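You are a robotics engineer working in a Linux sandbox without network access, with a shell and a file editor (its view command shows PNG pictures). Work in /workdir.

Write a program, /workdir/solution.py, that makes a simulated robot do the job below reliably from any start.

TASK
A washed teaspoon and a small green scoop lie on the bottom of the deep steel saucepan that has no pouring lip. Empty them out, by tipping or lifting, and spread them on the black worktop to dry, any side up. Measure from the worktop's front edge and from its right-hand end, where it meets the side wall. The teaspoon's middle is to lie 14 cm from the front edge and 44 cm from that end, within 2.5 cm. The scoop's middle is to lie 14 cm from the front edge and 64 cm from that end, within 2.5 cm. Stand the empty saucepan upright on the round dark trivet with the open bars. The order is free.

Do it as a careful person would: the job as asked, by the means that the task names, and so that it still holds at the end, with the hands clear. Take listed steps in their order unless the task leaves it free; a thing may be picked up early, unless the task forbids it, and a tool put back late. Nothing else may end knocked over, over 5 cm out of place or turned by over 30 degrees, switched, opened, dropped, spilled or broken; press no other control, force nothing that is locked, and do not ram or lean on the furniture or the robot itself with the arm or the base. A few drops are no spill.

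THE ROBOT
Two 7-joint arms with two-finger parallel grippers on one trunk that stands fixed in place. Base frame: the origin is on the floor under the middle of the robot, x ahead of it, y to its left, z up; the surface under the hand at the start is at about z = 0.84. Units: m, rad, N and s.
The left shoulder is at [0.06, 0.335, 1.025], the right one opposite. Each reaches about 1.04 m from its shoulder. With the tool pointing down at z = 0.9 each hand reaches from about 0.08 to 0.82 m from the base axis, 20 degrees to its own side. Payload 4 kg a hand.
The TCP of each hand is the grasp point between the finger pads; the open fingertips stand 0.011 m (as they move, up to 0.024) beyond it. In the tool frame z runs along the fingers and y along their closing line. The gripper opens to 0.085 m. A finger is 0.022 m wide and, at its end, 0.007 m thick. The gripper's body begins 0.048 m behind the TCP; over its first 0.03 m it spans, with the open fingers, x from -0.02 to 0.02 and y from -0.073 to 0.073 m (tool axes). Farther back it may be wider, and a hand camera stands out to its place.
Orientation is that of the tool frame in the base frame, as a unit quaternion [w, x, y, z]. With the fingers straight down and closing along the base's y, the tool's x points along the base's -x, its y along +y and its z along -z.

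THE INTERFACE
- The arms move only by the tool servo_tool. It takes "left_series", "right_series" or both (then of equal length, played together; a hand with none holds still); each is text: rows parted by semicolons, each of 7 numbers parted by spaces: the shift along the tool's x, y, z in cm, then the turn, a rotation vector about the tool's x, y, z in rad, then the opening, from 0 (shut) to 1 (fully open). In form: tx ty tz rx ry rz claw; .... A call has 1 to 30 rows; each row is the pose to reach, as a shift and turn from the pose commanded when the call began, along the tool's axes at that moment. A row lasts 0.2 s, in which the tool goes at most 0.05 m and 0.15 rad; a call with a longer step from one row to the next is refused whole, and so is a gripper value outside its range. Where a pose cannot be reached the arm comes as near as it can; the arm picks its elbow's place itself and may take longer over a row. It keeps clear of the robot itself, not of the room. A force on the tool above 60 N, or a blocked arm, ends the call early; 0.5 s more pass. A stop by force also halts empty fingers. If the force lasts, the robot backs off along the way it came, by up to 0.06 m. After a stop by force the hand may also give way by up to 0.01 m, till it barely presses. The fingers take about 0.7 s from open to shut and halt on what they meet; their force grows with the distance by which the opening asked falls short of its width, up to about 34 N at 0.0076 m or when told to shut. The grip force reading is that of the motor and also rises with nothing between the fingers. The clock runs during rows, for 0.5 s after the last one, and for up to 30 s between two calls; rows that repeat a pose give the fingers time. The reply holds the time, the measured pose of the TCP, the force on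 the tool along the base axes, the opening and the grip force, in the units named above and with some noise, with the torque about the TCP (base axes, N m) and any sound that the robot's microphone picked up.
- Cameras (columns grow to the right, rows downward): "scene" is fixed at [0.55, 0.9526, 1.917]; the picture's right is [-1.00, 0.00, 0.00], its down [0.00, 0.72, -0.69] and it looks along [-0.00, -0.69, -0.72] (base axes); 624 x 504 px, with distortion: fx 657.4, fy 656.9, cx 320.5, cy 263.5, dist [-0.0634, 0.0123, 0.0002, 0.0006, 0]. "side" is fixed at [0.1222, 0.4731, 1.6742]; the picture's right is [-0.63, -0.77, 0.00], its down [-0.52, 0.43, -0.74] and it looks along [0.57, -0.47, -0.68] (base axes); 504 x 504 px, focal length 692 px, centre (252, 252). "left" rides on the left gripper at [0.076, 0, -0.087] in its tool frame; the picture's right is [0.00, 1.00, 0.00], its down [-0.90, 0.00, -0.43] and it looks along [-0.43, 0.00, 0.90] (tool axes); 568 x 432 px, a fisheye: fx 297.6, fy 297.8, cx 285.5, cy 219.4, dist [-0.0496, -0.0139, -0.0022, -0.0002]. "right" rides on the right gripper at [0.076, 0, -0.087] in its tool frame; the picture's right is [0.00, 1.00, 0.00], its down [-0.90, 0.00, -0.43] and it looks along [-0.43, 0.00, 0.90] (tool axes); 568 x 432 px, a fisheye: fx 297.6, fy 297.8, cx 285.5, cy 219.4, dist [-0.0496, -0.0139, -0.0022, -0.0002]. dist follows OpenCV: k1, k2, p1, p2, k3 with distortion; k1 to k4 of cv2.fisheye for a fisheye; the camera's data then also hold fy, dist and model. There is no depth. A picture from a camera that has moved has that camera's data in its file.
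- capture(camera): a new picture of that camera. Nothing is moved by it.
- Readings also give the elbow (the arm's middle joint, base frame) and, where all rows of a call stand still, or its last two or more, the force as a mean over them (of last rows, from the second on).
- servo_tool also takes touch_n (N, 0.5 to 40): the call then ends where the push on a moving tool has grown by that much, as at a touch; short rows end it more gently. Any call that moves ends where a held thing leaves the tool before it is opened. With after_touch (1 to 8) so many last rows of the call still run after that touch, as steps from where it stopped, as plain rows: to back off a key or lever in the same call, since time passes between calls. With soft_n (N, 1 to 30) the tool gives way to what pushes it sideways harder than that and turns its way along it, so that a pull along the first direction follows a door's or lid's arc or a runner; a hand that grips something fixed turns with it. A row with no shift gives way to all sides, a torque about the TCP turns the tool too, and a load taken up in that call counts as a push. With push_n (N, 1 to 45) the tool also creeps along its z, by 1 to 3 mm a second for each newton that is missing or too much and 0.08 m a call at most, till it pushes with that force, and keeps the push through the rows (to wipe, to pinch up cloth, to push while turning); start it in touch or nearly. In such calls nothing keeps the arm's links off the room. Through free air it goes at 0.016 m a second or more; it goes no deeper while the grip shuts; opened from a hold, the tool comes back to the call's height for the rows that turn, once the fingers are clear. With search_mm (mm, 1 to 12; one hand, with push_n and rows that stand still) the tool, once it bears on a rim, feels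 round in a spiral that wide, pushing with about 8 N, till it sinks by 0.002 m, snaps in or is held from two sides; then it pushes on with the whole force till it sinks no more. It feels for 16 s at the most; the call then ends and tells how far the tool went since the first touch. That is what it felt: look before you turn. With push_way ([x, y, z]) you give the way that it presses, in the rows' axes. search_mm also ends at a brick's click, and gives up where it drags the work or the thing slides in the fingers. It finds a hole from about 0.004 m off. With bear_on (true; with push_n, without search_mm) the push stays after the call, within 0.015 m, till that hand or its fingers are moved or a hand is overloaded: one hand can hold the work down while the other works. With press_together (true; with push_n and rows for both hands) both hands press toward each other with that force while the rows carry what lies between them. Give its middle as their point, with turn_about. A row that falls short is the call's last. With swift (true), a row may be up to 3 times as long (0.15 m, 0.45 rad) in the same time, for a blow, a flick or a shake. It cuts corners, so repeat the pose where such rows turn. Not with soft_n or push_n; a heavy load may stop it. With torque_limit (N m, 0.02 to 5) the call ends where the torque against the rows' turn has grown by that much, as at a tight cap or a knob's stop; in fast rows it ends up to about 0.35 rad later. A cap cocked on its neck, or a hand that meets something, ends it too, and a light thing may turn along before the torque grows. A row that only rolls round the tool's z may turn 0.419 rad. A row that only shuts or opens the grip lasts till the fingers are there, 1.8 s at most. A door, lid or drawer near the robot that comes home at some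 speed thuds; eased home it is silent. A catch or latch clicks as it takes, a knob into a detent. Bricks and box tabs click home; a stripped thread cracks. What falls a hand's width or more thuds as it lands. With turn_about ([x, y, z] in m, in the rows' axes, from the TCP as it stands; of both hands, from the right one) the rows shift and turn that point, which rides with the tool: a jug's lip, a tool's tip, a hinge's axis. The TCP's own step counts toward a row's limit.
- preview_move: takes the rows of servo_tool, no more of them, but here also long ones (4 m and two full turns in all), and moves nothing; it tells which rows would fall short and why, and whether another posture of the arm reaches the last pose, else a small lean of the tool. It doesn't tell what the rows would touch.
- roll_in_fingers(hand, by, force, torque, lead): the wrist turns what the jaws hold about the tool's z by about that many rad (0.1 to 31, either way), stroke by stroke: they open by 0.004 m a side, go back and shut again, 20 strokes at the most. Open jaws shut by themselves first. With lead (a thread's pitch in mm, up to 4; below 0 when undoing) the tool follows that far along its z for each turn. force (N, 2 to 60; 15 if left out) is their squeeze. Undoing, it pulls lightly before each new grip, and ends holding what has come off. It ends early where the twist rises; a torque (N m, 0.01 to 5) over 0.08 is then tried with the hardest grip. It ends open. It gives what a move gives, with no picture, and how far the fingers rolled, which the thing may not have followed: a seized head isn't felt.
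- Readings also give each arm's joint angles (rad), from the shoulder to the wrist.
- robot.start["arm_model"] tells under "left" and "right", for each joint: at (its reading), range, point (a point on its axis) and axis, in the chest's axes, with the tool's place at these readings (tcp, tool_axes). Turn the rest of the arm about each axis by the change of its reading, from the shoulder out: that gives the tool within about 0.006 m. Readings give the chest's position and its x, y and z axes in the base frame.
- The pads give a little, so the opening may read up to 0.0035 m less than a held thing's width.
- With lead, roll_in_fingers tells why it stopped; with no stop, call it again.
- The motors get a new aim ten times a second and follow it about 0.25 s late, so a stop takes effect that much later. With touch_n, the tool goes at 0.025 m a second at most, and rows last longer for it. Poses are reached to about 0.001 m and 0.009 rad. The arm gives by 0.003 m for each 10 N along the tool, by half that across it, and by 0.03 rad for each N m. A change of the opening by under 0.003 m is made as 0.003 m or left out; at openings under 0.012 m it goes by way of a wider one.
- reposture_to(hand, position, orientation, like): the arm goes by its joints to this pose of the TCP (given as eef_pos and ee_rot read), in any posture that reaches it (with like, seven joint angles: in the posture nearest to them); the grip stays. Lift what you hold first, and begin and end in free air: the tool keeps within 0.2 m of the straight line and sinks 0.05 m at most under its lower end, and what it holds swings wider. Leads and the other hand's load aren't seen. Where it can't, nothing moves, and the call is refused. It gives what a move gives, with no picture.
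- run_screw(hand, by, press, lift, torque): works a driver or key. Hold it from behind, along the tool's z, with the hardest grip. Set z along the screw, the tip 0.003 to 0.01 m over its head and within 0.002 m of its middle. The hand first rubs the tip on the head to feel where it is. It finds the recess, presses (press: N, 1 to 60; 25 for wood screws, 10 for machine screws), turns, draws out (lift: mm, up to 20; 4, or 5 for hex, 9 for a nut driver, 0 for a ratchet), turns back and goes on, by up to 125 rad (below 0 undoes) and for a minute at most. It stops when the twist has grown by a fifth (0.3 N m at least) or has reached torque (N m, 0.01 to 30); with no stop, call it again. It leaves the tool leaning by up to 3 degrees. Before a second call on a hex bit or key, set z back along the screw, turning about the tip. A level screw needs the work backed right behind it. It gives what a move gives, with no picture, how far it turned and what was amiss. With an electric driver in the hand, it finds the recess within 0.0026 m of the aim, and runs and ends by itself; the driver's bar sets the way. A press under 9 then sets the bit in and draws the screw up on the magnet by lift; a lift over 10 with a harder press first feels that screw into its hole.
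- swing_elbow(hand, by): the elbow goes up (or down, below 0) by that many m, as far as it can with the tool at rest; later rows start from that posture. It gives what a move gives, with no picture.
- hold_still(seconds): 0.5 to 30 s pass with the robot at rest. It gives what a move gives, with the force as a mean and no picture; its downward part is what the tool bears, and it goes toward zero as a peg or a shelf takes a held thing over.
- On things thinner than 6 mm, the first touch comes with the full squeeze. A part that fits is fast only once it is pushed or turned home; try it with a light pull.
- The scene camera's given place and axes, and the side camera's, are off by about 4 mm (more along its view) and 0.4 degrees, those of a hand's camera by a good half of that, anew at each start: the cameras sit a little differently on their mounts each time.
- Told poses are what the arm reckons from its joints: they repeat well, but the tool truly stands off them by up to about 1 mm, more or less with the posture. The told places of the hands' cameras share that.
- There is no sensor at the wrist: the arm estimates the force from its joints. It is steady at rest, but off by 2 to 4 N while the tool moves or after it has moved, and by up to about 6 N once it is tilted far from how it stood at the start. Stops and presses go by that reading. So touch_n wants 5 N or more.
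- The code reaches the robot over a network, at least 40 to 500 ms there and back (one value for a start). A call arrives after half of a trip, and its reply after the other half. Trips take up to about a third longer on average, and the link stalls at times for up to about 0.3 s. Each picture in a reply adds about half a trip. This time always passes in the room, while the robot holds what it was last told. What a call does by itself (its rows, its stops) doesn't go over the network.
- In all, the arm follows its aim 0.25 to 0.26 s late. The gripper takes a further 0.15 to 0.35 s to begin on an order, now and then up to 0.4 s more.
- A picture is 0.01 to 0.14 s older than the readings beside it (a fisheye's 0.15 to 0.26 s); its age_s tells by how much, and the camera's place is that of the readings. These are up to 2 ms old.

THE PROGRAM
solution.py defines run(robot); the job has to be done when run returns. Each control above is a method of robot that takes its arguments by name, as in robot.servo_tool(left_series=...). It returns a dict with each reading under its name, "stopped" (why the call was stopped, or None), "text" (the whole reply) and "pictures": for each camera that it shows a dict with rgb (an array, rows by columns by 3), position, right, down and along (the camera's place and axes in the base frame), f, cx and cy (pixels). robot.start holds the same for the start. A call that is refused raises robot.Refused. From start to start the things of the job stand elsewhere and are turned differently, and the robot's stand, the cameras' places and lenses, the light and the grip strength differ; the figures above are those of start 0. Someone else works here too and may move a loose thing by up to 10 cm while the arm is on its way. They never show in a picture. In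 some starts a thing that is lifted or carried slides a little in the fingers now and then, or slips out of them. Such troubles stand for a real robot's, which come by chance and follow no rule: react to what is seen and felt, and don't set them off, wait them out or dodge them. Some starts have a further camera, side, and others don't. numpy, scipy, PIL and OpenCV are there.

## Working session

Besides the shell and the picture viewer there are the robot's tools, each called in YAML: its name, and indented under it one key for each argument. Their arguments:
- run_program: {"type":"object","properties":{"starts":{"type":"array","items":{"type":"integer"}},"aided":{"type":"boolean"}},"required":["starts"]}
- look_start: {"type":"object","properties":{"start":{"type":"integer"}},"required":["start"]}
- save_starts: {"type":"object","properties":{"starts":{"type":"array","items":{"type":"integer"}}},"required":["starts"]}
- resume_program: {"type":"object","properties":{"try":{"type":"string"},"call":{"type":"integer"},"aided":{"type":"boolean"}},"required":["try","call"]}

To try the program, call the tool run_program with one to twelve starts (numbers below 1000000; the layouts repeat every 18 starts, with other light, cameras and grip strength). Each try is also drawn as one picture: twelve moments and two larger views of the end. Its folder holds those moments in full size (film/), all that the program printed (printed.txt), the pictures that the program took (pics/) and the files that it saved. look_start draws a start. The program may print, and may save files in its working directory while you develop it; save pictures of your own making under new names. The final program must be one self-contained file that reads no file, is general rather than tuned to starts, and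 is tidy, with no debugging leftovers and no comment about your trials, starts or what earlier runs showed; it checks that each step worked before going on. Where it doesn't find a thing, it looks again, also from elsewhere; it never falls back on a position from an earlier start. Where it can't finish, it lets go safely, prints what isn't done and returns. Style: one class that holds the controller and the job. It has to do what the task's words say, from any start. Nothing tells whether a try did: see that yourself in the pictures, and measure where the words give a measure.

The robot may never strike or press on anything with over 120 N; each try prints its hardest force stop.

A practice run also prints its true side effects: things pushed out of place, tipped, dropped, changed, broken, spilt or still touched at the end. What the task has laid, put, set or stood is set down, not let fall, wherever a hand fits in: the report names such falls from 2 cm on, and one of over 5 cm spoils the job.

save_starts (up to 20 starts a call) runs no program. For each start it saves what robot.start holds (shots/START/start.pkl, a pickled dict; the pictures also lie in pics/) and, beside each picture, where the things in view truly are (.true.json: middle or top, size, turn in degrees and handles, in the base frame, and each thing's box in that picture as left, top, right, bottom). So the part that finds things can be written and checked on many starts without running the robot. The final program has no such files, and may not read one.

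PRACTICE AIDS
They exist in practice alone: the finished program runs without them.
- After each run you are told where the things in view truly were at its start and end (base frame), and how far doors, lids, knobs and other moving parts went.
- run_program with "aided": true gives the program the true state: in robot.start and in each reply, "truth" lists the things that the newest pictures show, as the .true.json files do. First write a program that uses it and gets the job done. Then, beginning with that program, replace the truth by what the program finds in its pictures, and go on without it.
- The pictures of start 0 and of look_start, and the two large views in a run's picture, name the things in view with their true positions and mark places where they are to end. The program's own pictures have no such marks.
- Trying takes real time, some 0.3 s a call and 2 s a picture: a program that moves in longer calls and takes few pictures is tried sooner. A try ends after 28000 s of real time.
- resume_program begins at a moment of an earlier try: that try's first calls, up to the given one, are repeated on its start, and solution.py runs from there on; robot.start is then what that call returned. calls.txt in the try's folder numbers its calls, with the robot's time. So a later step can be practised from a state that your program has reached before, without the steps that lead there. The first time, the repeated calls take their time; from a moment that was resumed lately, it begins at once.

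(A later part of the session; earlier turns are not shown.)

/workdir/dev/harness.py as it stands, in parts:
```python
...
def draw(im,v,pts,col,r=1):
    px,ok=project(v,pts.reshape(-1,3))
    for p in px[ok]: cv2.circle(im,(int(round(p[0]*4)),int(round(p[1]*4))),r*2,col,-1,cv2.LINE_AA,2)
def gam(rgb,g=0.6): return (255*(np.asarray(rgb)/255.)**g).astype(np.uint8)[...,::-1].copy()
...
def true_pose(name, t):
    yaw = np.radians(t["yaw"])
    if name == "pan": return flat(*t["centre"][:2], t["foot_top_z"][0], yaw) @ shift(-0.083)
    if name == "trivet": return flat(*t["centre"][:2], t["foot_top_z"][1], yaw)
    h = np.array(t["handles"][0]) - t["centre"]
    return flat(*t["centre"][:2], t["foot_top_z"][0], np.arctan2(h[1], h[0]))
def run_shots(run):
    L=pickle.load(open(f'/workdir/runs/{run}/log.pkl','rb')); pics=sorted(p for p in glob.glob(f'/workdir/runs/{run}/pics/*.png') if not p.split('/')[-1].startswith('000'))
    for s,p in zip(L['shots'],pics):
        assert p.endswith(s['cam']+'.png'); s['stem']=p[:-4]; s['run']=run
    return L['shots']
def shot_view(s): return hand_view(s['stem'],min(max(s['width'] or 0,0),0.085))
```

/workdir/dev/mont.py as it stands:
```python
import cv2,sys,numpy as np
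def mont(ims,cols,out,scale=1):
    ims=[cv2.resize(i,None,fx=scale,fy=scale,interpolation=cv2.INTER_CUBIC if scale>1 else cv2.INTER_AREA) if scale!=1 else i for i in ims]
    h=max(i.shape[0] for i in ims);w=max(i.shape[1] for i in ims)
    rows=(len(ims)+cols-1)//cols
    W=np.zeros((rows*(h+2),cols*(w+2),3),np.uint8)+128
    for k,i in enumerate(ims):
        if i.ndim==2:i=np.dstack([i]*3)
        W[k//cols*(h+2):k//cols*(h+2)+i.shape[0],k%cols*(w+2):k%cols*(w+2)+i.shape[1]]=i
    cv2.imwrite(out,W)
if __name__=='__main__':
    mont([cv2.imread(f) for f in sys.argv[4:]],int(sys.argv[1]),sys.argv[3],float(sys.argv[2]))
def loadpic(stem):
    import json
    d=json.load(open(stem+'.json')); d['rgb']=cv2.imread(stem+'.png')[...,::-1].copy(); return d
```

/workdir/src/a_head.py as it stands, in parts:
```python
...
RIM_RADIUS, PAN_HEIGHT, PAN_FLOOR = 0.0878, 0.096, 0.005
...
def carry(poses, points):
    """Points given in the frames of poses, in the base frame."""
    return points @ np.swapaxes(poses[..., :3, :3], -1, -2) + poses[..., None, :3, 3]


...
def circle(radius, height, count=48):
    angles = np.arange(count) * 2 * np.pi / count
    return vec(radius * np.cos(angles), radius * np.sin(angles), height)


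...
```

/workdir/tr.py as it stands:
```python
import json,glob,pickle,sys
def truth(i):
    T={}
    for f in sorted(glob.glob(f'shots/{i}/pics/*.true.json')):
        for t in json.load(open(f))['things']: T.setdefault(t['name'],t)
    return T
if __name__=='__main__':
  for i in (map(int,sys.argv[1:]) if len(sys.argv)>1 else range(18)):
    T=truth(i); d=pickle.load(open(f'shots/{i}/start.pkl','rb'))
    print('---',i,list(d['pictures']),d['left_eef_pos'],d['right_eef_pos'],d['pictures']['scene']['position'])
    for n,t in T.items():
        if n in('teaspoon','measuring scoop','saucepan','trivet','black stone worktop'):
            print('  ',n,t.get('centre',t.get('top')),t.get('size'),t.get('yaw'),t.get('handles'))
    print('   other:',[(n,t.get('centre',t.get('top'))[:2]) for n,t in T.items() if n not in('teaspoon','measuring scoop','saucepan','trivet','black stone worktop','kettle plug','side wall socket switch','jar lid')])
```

```bash
cd /workdir; python3 - <<'E'
exec(open('/workdir/dev/harness.py').read())
ims=[]
for run,ns in (('018_start3',(7,28,33)),('018_start3',(81,83,89)),('018_start6',(31,144,146))):
    for s in run_shots(run):
        if s['n'] in ns:
            v=shot_view(s); P=true_pose('pan',s['truth']['saucepan']); im=gam(v['rgb'],0.7)
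            draw(im,v,carry(P,circle(RIM_RADIUS,PAN_HEIGHT,32)),(0,0,255),2); ims.append(im)
mont(ims,3,'/tmp/m.png',0.95)
E
```

```text
(no output)
```

View /tmp/m.png

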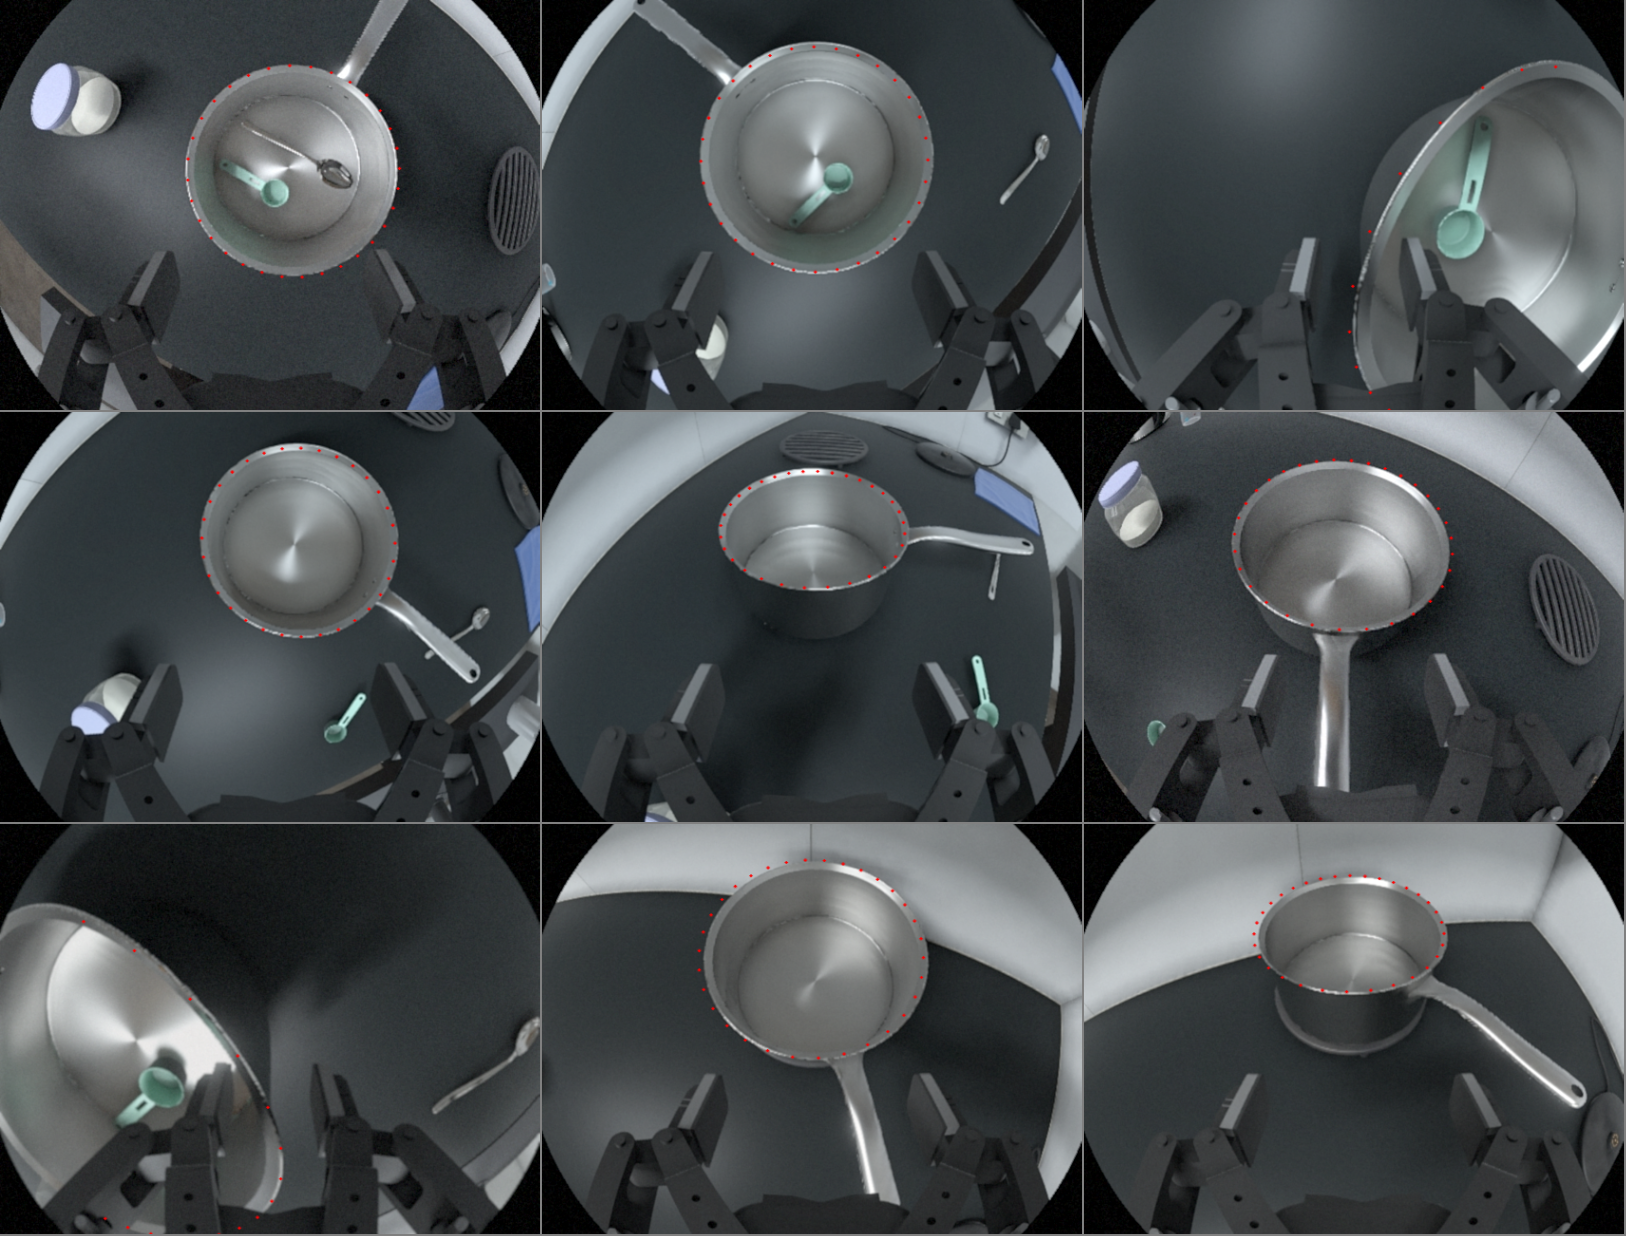

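```bash
cd /workdir && wc -l src/*.py && cat src/a_head.py
```

```text
  368 src/a_head.py
  189 src/b_see.py
  688 src/c_job.py
 1245 total
"""Lifts a teaspoon and a scoop out of a saucepan, lays them out, and stands the pan on a trivet.

Poses are 4 x 4 matrices in the robot's base frame, and most helpers take whole arrays of them.
The worktop's frame has its origin in the front right corner, x pointing to the back wall and y
along the front edge. The pan's frame has its origin under its middle and x along the handle.
A utensil's frame has its origin under its middle and x pointing from the bowl to the handle.
"""
import cv2
import numpy as np
from scipy.ndimage import distance_transform_edt
from scipy.spatial.transform import Rotation

HANDS = ("left", "right")
FULL_OPENING = 0.085
CAMERA_PLACE = (0.076, 0.0, -0.087)
CAMERA_PITCH = 0.443
WRIST_TO_TCP = 0.31
LINK_RADIUS = 0.055
# The masses borne at the elbow, the wrist, the TCP and the pan, and the kg m that a shoulder holds.
MASSES, SHOULDER_LIMIT = (1.99, 1.97, 1.07, 0.65), 3.45

TOP, DEPTH = 0.84, 0.70
CUPBOARD_FRONT, CUPBOARD_BOTTOM = 0.35, 0.55
WALL_FITTINGS = 0.045
CLUTTER_HEIGHT = 0.13
CELL = 0.01

PAN_RADIUS, PAN_INSIDE, PAN_FLOOR_RADIUS = 0.090, 0.083, 0.078
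RIM_RADIUS, PAN_HEIGHT, PAN_FLOOR = 0.0878, 0.096, 0.005
PAN_WEIGHT = 5.5
HANDLE_END = 0.256
TRIVET_RADIUS, TRIVET_HEIGHT = 0.090, 0.018
BAR_PITCH, BAR_WIDTH = 0.0205, 0.008

GOALS = {"teaspoon": (0.14, 0.44), "scoop": (0.14, 0.64)}
LENGTHS = {"teaspoon": 0.14, "scoop": 0.08}
UTENSIL_HEIGHT = 0.012
# Where a utensil can be taken: place along it, width there, greatest skew of the jaws, cost.
GRIPS = {
    "teaspoon": [(0.01, 0.007, 0.15, 0.0), (-0.01, 0.005, 0.15, 0.3), (0.03, 0.008, 0.15, 0.5)],
    "scoop": [(-0.026, 0.028, 0.6, 0.0), (0.005, 0.012, 0.15, 0.5)],
}


def vec(x, y, z):
    return np.stack(np.broadcast_arrays(x, y, z), -1).astype(float)


def pose(position=(0, 0, 0), turn=(0, 0, 0)):
    """Poses from positions and rotation vectors."""
    position, turn = np.broadcast_arrays(np.asarray(position, float), np.asarray(turn, float))
    result = np.zeros(position.shape[:-1] + (4, 4))
    matrices = Rotation.from_rotvec(turn.reshape(-1, 3).copy()).as_matrix()
    result[..., :3, :3] = matrices.reshape(position.shape + (3,))
    result[..., :3, 3] = position
    result[..., 3, 3] = 1
    return result


def shift(x=0, y=0, z=0):
    return pose(vec(x, y, z))


def flat(x, y, z, heading=0):
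    return pose(vec(x, y, z), vec(0, 0, heading))


def aim(heading, tilt=0, lean=0):
    """The tool pointing down with its camera toward the heading, tilted that way, leant sideways."""
    down = flat(0, 0, 0, heading) @ pose(turn=(np.pi, 0, 0))
    return down @ pose(turn=vec(0, tilt, 0)) @ pose(turn=vec(lean, 0, 0))


# The tool in the pan's frame. Taken like this, the handle's end bears against the hand's body.
HANDLE_HOLD = shift(0.135, 0, 0.076) @ aim(np.pi, np.radians(45))
HANDLE_BEARING = np.array([0.235, 0.0, 0.095])
RIM_HOLD = (0.0845, 0.0, 0.065)


def sagging(angle):
    """How a pan turns, in its own frame, when its handle slides down between the fingers."""
    return pose(HANDLE_BEARING, vec(0, -angle, 0)) @ pose(-HANDLE_BEARING)


def turn_of(poses):
    vectors = Rotation.from_matrix(poses[..., :3, :3].reshape(-1, 3, 3)).as_rotvec()
    return vectors.reshape(poses.shape[:-2] + (3,))


def heading_of(poses):
    return np.arctan2(poses[..., 1, 0], poses[..., 0, 0])


def tilt_of(poses):
    return np.arcsin(np.linalg.norm(poses[..., :2, 2], axis=-1).clip(0, 1))


def wrap(angle):
    return (angle + np.pi) % (2 * np.pi) - np.pi


def apart(first, second):
    """The level distance between poses."""
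    return np.linalg.norm(first[..., :2, 3] - second[..., :2, 3], axis=-1)


def carry(poses, points):
    """Points given in the frames of poses, in the base frame."""
    return points @ np.swapaxes(poses[..., :3, :3], -1, -2) + poses[..., None, :3, 3]


def inside(frame, points):
    """Points of the base frame, in another frame."""
    return (points - frame[:3, 3]) @ frame[:3, :3]


def between(first, second, shares):
    """Poses on the straight way from one pose to another, along a new axis."""
    first, second = np.broadcast_arrays(first, second)
    step = np.linalg.inv(first) @ second
    shares = np.asarray(shares)[:, None]
    steps = pose(step[..., None, :3, 3] * shares, turn_of(step)[..., None, :] * shares)
    return first[..., None, :, :] @ steps


def combinations(*choices):
    return [axis.ravel() for axis in np.meshgrid(*choices, indexing="ij")]


def circle(radius, height, count=48):
    angles = np.arange(count) * 2 * np.pi / count
    return vec(radius * np.cos(angles), radius * np.sin(angles), height)


def block_gap(*excesses):
    """The signed distance from a block, given how far a point lies beyond each of its faces."""
    excesses = np.stack(np.broadcast_arrays(*excesses))
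    return np.linalg.norm(np.maximum(excesses, 0), axis=0) + np.minimum(excesses.max(0), 0)


def hand_blocks(opening):
    """The gripper with its camera as convex blocks, each given by the corners of two end faces."""
    half = opening / 2
    link = np.arcsin((half - 0.0057) / 0.0575)
    crank = 0.699 - link
    tip = 0.0575 * np.cos(link) - 0.033
    knuckle_y = 0.0366 + 0.0315 * np.cos(crank) + 0.0041 * np.sin(crank)
    knuckle_z = -0.0835 + 0.0315 * np.sin(crank) - 0.0041 * np.cos(crank)
    finger = np.array([
        (tip, -0.011, 0.011, half, half + 0.0075),
        (tip - 0.025, -0.011, 0.011, half, half + 0.009),
        (tip - 0.037, -0.0135, 0.0135, half, half + 0.018),
        (tip - 0.048, -0.0135, 0.0135, half, half + 0.0315),
        (min(knuckle_z, tip - 0.06), -0.0135, 0.0135, 0.0, knuckle_y),
        (knuckle_z - 0.01, -0.0135, 0.0135, 0.0, knuckle_y - 0.003),
    ])
    body = [(-0.048, -0.02, 0.02, -0.03, 0.03), (-0.085, -0.03, 0.03, -0.04, 0.04),
            (-0.1, -0.04, 0.04, -0.04, 0.04), (-0.2, -0.045, 0.045, -0.045, 0.045)]
    camera = [(-0.08, 0.062, 0.092, -0.022, 0.022), (-0.115, 0.03, 0.1, -0.022, 0.022),
              (-0.14, 0.0, 0.085, -0.045, 0.045), (-0.17, 0.0, 0.085, -0.045, 0.045)]
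    plug = [(-0.085, -0.055, 0.0, -0.02, 0.02), (-0.12, -0.055, 0.0, -0.02, 0.02)]
    blocks = []
    for part in (finger, finger * (1, 1, 1, -1, -1), body, camera, plug):
        faces = [[(x0, y0, z), (x1, y0, z), (x1, y1, z), (x0, y1, z)] for z, x0, x1, y0, y1 in part]
        blocks += zip(faces, faces[1:])
    return np.array(blocks)


def hand_points(opening):
    """Points along the edges of the hand's blocks."""
    blocks = hand_blocks(opening)
    faces = np.concatenate([blocks, (blocks + np.roll(blocks, 1, axis=2)) / 2], axis=2)
    points = np.concatenate([faces, faces.mean(1, keepdims=True)], axis=1).reshape(-1, 3)
    return np.unique(points.round(4), axis=0)


def handle_top(radius):
    return 0.077 + 0.18 * (radius - 0.135)


def handle_edge(side):
    radius = np.linspace(0.105, HANDLE_END - 0.012, 16)
    return vec(radius, side * (0.010 + 0.025 * (radius - 0.135)), handle_top(radius))


def pan_blocks():
    """Points that span the pan's body, and points that span its handle."""
    body = np.vstack([circle(PAN_RADIUS, PAN_HEIGHT), circle(PAN_INSIDE, 0.0)])
    ends = [(radius, side, handle_top(radius) - drop) for radius in (PAN_INSIDE, HANDLE_END)
            for side in (-0.013, 0.013) for drop in (0.0, 0.008)]
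    return body, np.vstack([handle_edge(-1), handle_edge(1), ends])


def pan_gap(pan, points):
    """How far points are from the pan's wall and handle and from the room under these."""
    x, y, z = np.moveaxis(inside(pan, points), -1, 0)
    radius = np.hypot(x, y)
    inner = np.minimum(PAN_FLOOR_RADIUS + 0.15 * z, PAN_INSIDE)
    wall = block_gap(np.maximum(inner - radius, radius - PAN_RADIUS), z - PAN_HEIGHT)
    handle = block_gap(np.maximum(PAN_RADIUS - x, x - HANDLE_END), np.abs(y) - 0.013,
                       z - handle_top(x))
    return np.minimum(wall, handle)


def utensil_points(name):
    """Points round a utensil's underside."""
    along, across = combinations(np.linspace(-0.5, 0.5, 15) * LENGTHS[name], (-1, 0, 1))
    return vec(along, across * np.where(along < -0.15 * LENGTHS[name], 0.013, 0.005), 0.0)


def outline(*strokes):
    """Points and outward normals along strokes that run anticlockwise round a shape."""
    points = np.vstack(strokes)
    tangents = np.vstack([np.gradient(stroke, axis=0) for stroke in strokes])
    normals = vec(tangents[:, 1], -tangents[:, 0], 0.0)
    return points, normals / np.linalg.norm(normals, axis=1, keepdims=True)


def rim_outline():
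    return outline(circle(RIM_RADIUS, PAN_HEIGHT, 96))


def handle_outline():
    return outline(handle_edge(-1), handle_edge(1)[::-1])


def trivet_outline():
    ring = TRIVET_RADIUS - BAR_WIDTH
    strokes = [circle(TRIVET_RADIUS, 0.0, 96), circle(ring, 0.0, 48)[::-1]]
    for middle in np.arange(-3, 4) * BAR_PITCH:
        reach = np.sqrt(ring ** 2 - middle ** 2) - BAR_WIDTH
        along = np.linspace(-reach, reach, 12)
        strokes += [vec(-side * along, middle + side * BAR_WIDTH / 2, 0.0) for side in (-1, 1)]
    return outline(*strokes)


def spoon_outlines():
    """The outline of the teaspoon's bowl, and that of its handle."""
    bowl = circle(1.0, 0.0, 36)[2:-1] * (0.0225, 0.014, 0.0) + (-0.0475, 0.0, UTENSIL_HEIGHT)
    along = np.linspace(-0.02, 0.066, 30)
    edge = vec(along, 0.0026 + 0.024 * along.clip(0), 0.008)
    return outline(bowl), outline(edge * (1, -1, 1), edge[::-1])


def make_view(picture):
    """A picture with its camera's model, as log brightness, greenness and a mask of what shows."""
    u, _, vt = np.linalg.svd([picture["right"], picture["down"], picture["along"]])
    rgb = cv2.GaussianBlur(np.asarray(picture["rgb"], np.float32), (0, 0), 0.7)
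    bright = rgb[rgb.mean(2) >= np.percentile(rgb.mean(2), 70)] + 1
    red, green, blue = np.moveaxis(rgb / np.median(bright / bright[:, 1:2], axis=0), -1, 0)
    greenness = np.minimum(green - red, 1.6 * green - 0.8 * (red + blue)) / np.sqrt(green + 20)
    return {
        "place": np.asarray(picture["position"], float),
        "axes": u @ vt,
        "focal": np.array([picture["f"], picture.get("fy", picture["f"])]),
        "centre": np.array([picture["cx"], picture["cy"]]),
        "lens": np.asarray(picture.get("dist", np.zeros(5)), float),
        "fisheye": picture.get("model") == "fisheye",
        "grey": np.log(rgb.mean(2) + 10),
        "green": greenness.astype(np.float32),
        "clear": np.ones(rgb.shape[:2], np.uint8),
    }


def project(view, points):
    """The pixels of points, and whether these lie within the lens's field."""
    x, y, z = np.moveaxis((points - view["place"]) @ view["axes"].T, -1, 0)
    lens, radius = view["lens"], np.hypot(x, y) + 1e-9
    angle = np.arctan2(radius, z)
    if view["fisheye"]:
        bent = np.minimum(angle, 1.3)
        bent = bent * np.polyval([*lens[3::-1], 1], bent ** 2)
    else:
        bent = np.tan(np.minimum(angle, 0.9))
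        bent = bent * np.polyval([lens[4], lens[1], lens[0], 1], bent ** 2)
    pixels = np.stack([x, y], -1) * (bent / radius)[..., None] * view["focal"] + view["centre"]
    return pixels, angle < 0.95


def sample(view, channel, points):
    """A channel's values at a 2-d array of points, and which of these show in the picture."""
    pixels, in_field = project(view, points)
    pixels = pixels.astype(np.float32)
    values = cv2.remap(view[channel], pixels, None, cv2.INTER_LINEAR, None, cv2.BORDER_REPLICATE)
    return values, in_field & (cv2.remap(view["clear"], pixels, None, cv2.INTER_NEAREST) > 0)


def silhouette(view, blocks, margin=0):
    """The pixels that convex blocks cover, widened by a margin in pixels."""
    covered = np.zeros_like(view["clear"])
    for block in blocks:
        points = block.reshape(-1, 3)
        points = points[(points - view["place"]) @ view["axes"][2] > 0.01]
        if len(points) > 2:
            corners = project(view, points)[0].round().astype(np.int32)
            cv2.fillConvexPoly(covered, cv2.convexHull(corners), 1)
    return cv2.dilate(covered, np.ones((2 * margin + 1,) * 2, np.uint8))


def without(view, blocks, margin=3):
    return {**view, "clear": view["clear"] & (1 - silhouette(view, blocks, margin))}


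def level_grid(frame, reach_x, reach_y, cell):
    """A 2-d array of points in a frame's level plane."""
    x, y = np.meshgrid(np.arange(*reach_x, cell), np.arange(*reach_y, cell), indexing="ij")
    return carry(frame, vec(x, y, 0.0))


def edges(view, grid):
    """The slope of brightness over a grid, as complex numbers up to size 1, and where it is known."""
    grey, seen = sample(view, "grey", grid)
    grey = cv2.GaussianBlur(grey, (0, 0), 0.8)
    seen = cv2.erode(seen.astype(np.uint8), np.ones((5, 5), np.uint8)).astype(np.float32)
    slope = np.gradient(grey, axis=0) + 1j * np.gradient(grey, axis=1)
    return seen * slope / np.hypot(np.abs(slope), 0.12), seen


def fine_lines(view, grid):
    """Like edges, but for sharp detail of either contrast: the slope's angle is doubled."""
    grey, seen = sample(view, "grey", grid)
    detail = cv2.GaussianBlur(grey, (0, 0), 0.5) - cv2.GaussianBlur(grey, (0, 0), 2.0)
    seen = cv2.erode(seen.astype(np.uint8), np.ones((3, 3), np.uint8)).astype(np.float32)
    square = (np.gradient(detail, axis=0) + 1j * np.gradient(detail, axis=1)) ** 2
    real, imag, size = (cv2.GaussianBlur(part, (0, 0), 0.8)
                        for part in (square.real, square.imag, np.abs(square)))
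    return seen * (real + 1j * imag) / (size + 0.025 ** 2), seen


def match_map(field, seen, shape, heading, cell, order):
    """For each grid cell, how well an outline put there follows a field's slopes, from -1 to 1."""
    turn = np.exp(1j * heading)
    places = shape[0] @ (1, 1j, 0) * turn / cell
    slopes = (shape[1] @ (-1, -1j, 0) * turn) ** order
    reach = int(np.abs(places).max()) + 2
    cells = tuple(np.round([places.real, places.imag]).astype(int) + reach)

    def gather(image, weights):
        kernel = np.zeros((2 * reach + 1,) * 2, np.float32)
        np.add.at(kernel, cells, weights)
        return cv2.filter2D(image.astype(np.float32), -1, kernel, borderType=cv2.BORDER_CONSTANT)

    total = gather(field.real, slopes.real) + gather(field.imag, slopes.imag)
    return total / np.maximum(gather(seen, 1.0), 0.6 * len(places))


def outline_fit(views, shape, poses, width):
    """How well an outline at each of some poses parts a bright inside from a dark outside."""
    points, normals = shape
    total = count = 0
    for view in views:
        inner, inner_seen = sample(view, "grey", carry(poses, points - width * normals))
        outer, outer_seen = sample(view, "grey", carry(poses, points + width * normals))
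        step = np.tanh((inner - outer) / 0.4)
        total += (step * inner_seen * outer_seen).sum(-1)
        count += (inner_seen & outer_seen).sum(-1)
    return total / np.maximum(count, 0.4 * len(points))


def polish(score, start, spread, rounds=10):
    """The pose near a start that scores best; spread gives the freedom in 3 shifts and 3 turns."""
    random = np.random.default_rng(0)
    middle, spread = np.zeros(6), np.asarray(spread, float)
    for _ in range(rounds):
        steps = middle + spread * random.standard_normal((300, 6))
        best = steps[np.argsort(-score(start @ pose(steps[:, :3], steps[:, 3:])))[:25]]
        middle, spread = best.mean(0), 0.3 * spread + 0.7 * best.std(0)
    return start @ pose(middle[:3], middle[3:])
```

```bash
cd /workdir && cat src/b_see.py
```

```text
def search_worktop(views):
    """The worktop's frame, roughly, from the lines where its dark top ends; None if unclear."""
    cell = 0.006
    grid = level_grid(flat(0, 0, TOP), (-0.6, 1.5), (-1.5, 1.5), cell)
    spots, slopes = [], []
    for view in views:
        field, _ = edges(view, grid)
        grey, seen = sample(view, "grey", grid)
        darkest = cv2.erode(cv2.blur(grey, (3, 3)), np.ones((5, 5), np.uint8))
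        if seen.any():
            keep = (np.abs(field) > 0.3) & (darkest < np.percentile(grey[seen], 25) + 0.4)
            spots += list(grid[keep] @ (1, 1j, 0))
            slopes += list(field[keep])
    spots, slopes = np.array(spots), np.array(slopes)

    def lengths(outward, offsets):
        """How much edge, dark side inward, lies on each of some parallel lines."""
        slope = slopes / outward
        keep = slope.real > 3 * np.abs(slope.imag)
        bins = np.append(offsets, offsets[-1] + cell) - cell / 2
        votes = np.histogram((spots[keep] / outward).real, bins, weights=slope.real[keep])[0]
        return cell * np.convolve(votes, (0.25, 0.5, 0.25), "same")

    fronts, ends = np.arange(0.12, 0.7, cell), np.arange(0.15, 1.3, cell)
    fits = []
    for heading in np.radians(np.arange(-80, 81)):
        inward = np.exp(1j * heading)
        front, end = lengths(-inward, -fronts[::-1])[::-1], lengths(-1j * inward, ends)
        both = front + lengths(inward, fronts + DEPTH)
        fits.append((both.max() + end.max(), min(front[both.argmax()], end.max()),
                     heading, fronts[both.argmax()], ends[end.argmax()]))
    _, shortest, heading, front, end = max(fits)
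    return flat(0, 0, TOP, heading) @ shift(front, -end) if shortest > 0.3 else None


def refine_worktop(views, frame):
    """The worktop's frame fitted to its edges in close views; None if these don't show enough."""
    across = np.arange(-0.035, 0.035, 0.001)
    sides = [(vec(0, np.arange(0.05, 1.0, 0.005), 0), vec(-1, 0, 0)),
             (vec(np.arange(0.04, DEPTH - 0.04, 0.005), 0, 0), vec(0, -1, 0))]
    rows = []
    for side, (line, outward) in enumerate(sides):
        for view in views:
            eye = inside(frame, view["place"])
            # From outside, the slab's face shows, and its lower edge is not the one to measure from.
            if eye @ outward > -0.02:
                continue
            grey, seen = sample(view, "grey", carry(frame, line[:, None] + across[:, None] * outward))
            grey = cv2.blur(grey, (1, 5))
            rise = np.gradient(np.exp(grey), axis=1)
            found = rise[:, 6:-6].argmax(1) + 6
            index = np.arange(len(line))
            distance = np.linalg.norm(line - eye, axis=1)
            good = seen.all(1) & (grey[index, found + 4] > grey[index, found - 4] + 0.15)
            good &= distance < 0.65
            rows += [(side, *outward[:2], np.cross(point, outward)[2], offset)
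                     for point, offset in zip(line[good], across[found[good]])]
    rows = np.array(rows).reshape(-1, 5)
    side, terms, offsets = rows[:, 0], rows[:, 1:4], rows[:, 4]
    fit = np.zeros(3)
    for scale in (0.02, 0.01, 0.006, 0.004, 0.003, 0.003):
        weights = 1 / (1 + ((terms @ fit - offsets) / scale) ** 2)
        fit = np.linalg.lstsq(terms * weights[:, None], offsets * weights, rcond=None)[0]
    agreeing = side[np.abs(terms @ fit - offsets) < 0.004]
    if min(np.sum(agreeing == 0), np.sum(agreeing == 1)) < 30:
        return None
    return frame @ flat(fit[0], fit[1], 0, fit[2])


def best_match(view, frame, shapes, headings, cell, reach=((0, DEPTH), (0, 1.3)), order=1):
    """The best place in a level plane for a shape of one or more outlines, and its score."""
    grid = level_grid(frame, *reach, cell)
    field, seen = (edges if order == 1 else fine_lines)(view, grid)
    best = (-1.0, frame)
    for heading in headings:
        scores = np.min([match_map(field, seen, shape, heading, cell, order) for shape in shapes], 0)
        spot = np.unravel_index(scores.argmax(), scores.shape)
        if scores[spot] > best[0]:
            best = (scores[spot], flat(*grid[spot], heading_of(frame) + heading))
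    return best


def fit_pan(views, start, spread):
    """The pan's pose near a start, fitted to its rim and handle, and how well each of them fits."""
    rim, handle = rim_outline(), handle_outline()
    to_rim = shift(z=PAN_HEIGHT)
    found = start @ to_rim
    for width, share in ((0.004, 1.0), (0.0015, 0.3)):
        def score(poses):
            poses = poses @ np.linalg.inv(to_rim)
            return outline_fit(views, rim, poses, width) + 0.3 * outline_fit(views, handle, poses, 2 * width)
        found = polish(score, found, share * np.array(spread))
    found = (found @ np.linalg.inv(to_rim))[None]
    return found[0], outline_fit(views, rim, found, 0.002)[0], outline_fit(views, handle, found, 0.004)[0]


def without_walls(view, worktop):
    """The view without the bright walls, against which steel doesn't stand out."""
    ground = level_grid(worktop, (-0.5, DEPTH), (0.0, 1.8), 0.0399)
    return {**view, "clear": view["clear"] & silhouette(view, [ground])}


def detect_pan(view, worktop):
    """The pose of the pan anywhere in a view, and how well its rim and its handle fit."""
    view = without_walls(view, worktop)
    fits = []
    for height in (0.0, TRIVET_HEIGHT):
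        _, rim = best_match(view, worktop @ shift(z=height + PAN_HEIGHT), [rim_outline()], [0.0], 0.004)
        poses = rim @ flat(0, 0, -PAN_HEIGHT, np.radians(np.arange(0, 360, 1.5)))
        start = poses[outline_fit([view], handle_outline(), poses, 0.005).argmax()]
        fits.append(fit_pan([view], start, (0.004, 0.004, 0.006, 0, 0, 0.03)))
    level = max(fits, key=lambda fit: fit[1])
    tilted = fit_pan([view], level[0], (0.004, 0.004, 0.004, 0.1, 0.1, 0.03))
    return tilted if sum(tilted[1:]) > sum(level[1:]) + 0.1 else level


def measure_sag(view, pan):
    """The angle by which a pan that is held by its handle hangs below a given pose."""
    angles = np.radians(np.arange(-3, 18, 0.25))
    return angles[outline_fit([view], rim_outline(), pan @ sagging(angles), 0.003).argmax()]


def detect_trivet(view, worktop):
    """The pose of the trivet's top anywhere in a view, and how well its ring and bars fit."""
    shape = trivet_outline()
    _, found = best_match(view, worktop @ shift(z=TRIVET_HEIGHT), [shape],
                          np.radians(np.arange(0, 180, 5)), 0.003)
    found = polish(lambda poses: outline_fit([view], shape, poses, 0.003), found,
                   (0.002, 0.002, 0, 0, 0, 0.04), 6)
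    return found, outline_fit([view], shape, found[None], 0.003)[0]


def floor_and_worktop(view, pan):
    """The view without the pan's wall and handle."""
    floor = silhouette(view, [carry(pan, circle(PAN_FLOOR_RADIUS + 0.001, PAN_FLOOR + UTENSIL_HEIGHT))])
    mouth = silhouette(view, [carry(pan, circle(PAN_INSIDE, PAN_HEIGHT))])
    outside = without(view, [carry(pan, block) for block in pan_blocks()], 5)
    return {**view, "clear": outside["clear"] | (view["clear"] & floor & mouth)}


def detect_teaspoon(view, near, reach):
    """The teaspoon's pose within reach of a place, and how well its bowl and handle fit."""
    green = cv2.dilate((cv2.blur(view["green"], (5, 5)) > 1.0).astype(np.uint8), np.ones((9, 9), np.uint8))
    view = {**view, "clear": view["clear"] & (1 - green)}
    window = ((-reach - 0.07, reach + 0.07),) * 2
    score, found = best_match(view, near @ shift(z=UTENSIL_HEIGHT), spoon_outlines(),
                              np.radians(np.arange(0, 360, 3)), 0.0015, window, order=2)
    return found @ shift(z=-UTENSIL_HEIGHT), score


def detect_scoop(view, near, reach):
    """The scoop's pose within reach of a place, and how like it the greenest patch there is."""
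    cell = 0.001
    grid = level_grid(near @ shift(z=UTENSIL_HEIGHT), *((-reach - 0.04, reach + 0.04),) * 2, cell)
    green, seen = sample(view, "green", grid)
    green = cv2.GaussianBlur(green * seen, (0, 0), 1.0)
    peak = cv2.blur(green, (9, 9)).max()
    mask = (green > 0.4 * peak).astype(np.uint8)
    count, labels = cv2.connectedComponents(cv2.morphologyEx(mask, cv2.MORPH_CLOSE, np.ones((7, 7), np.uint8)))
    if count < 2:
        return near, 0.0
    patch = labels == 1 + np.bincount(labels.ravel(), green.ravel())[1:].argmax()
    depth = distance_transform_edt(patch) * cell
    bowl = grid[depth > 0.8 * depth.max()].mean(0)
    handle = grid[patch] - bowl
    length = np.linalg.norm(handle, axis=1)
    if not (0.007 < depth.max() < 0.02 and 0.03 < length.max() < 0.085):
        return near, 0.0
    heading = np.arctan2(*handle[length > 0.022].mean(0)[1::-1])
    return flat(*bowl[:2], near[2, 3], heading) @ shift(-GRIPS["scoop"][0][0]), min(peak / 2, 1.0)


def clutter_gaps(views, worktop, pan):
    """For a grid over the worktop, the distance to the nearest place where something else stands."""
    grid = level_grid(worktop, (-0.3, DEPTH), (0, 1.4), CELL)
    bare, covered = np.zeros((2, *grid.shape[:2]), bool)
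    x, y, _ = np.moveaxis(inside(worktop, grid), -1, 0)
    for view in views:
        grey, seen = sample(without(view, [carry(pan, block) for block in pan_blocks()], 8), "grey", grid)
        seen &= (x > 0.01) & (x < DEPTH - 0.03) & (y > 0.03)
        if seen.any():
            dark = grey < np.median(grey[seen]) + 0.7
            bare |= seen & dark
            covered |= seen & ~dark
    taken = cv2.morphologyEx((covered & ~bare).astype(np.uint8), cv2.MORPH_OPEN, np.ones((3, 3), np.uint8))
    taken[-1, -1] = 1
    return (distance_transform_edt(1 - taken) - 1) * CELL
```

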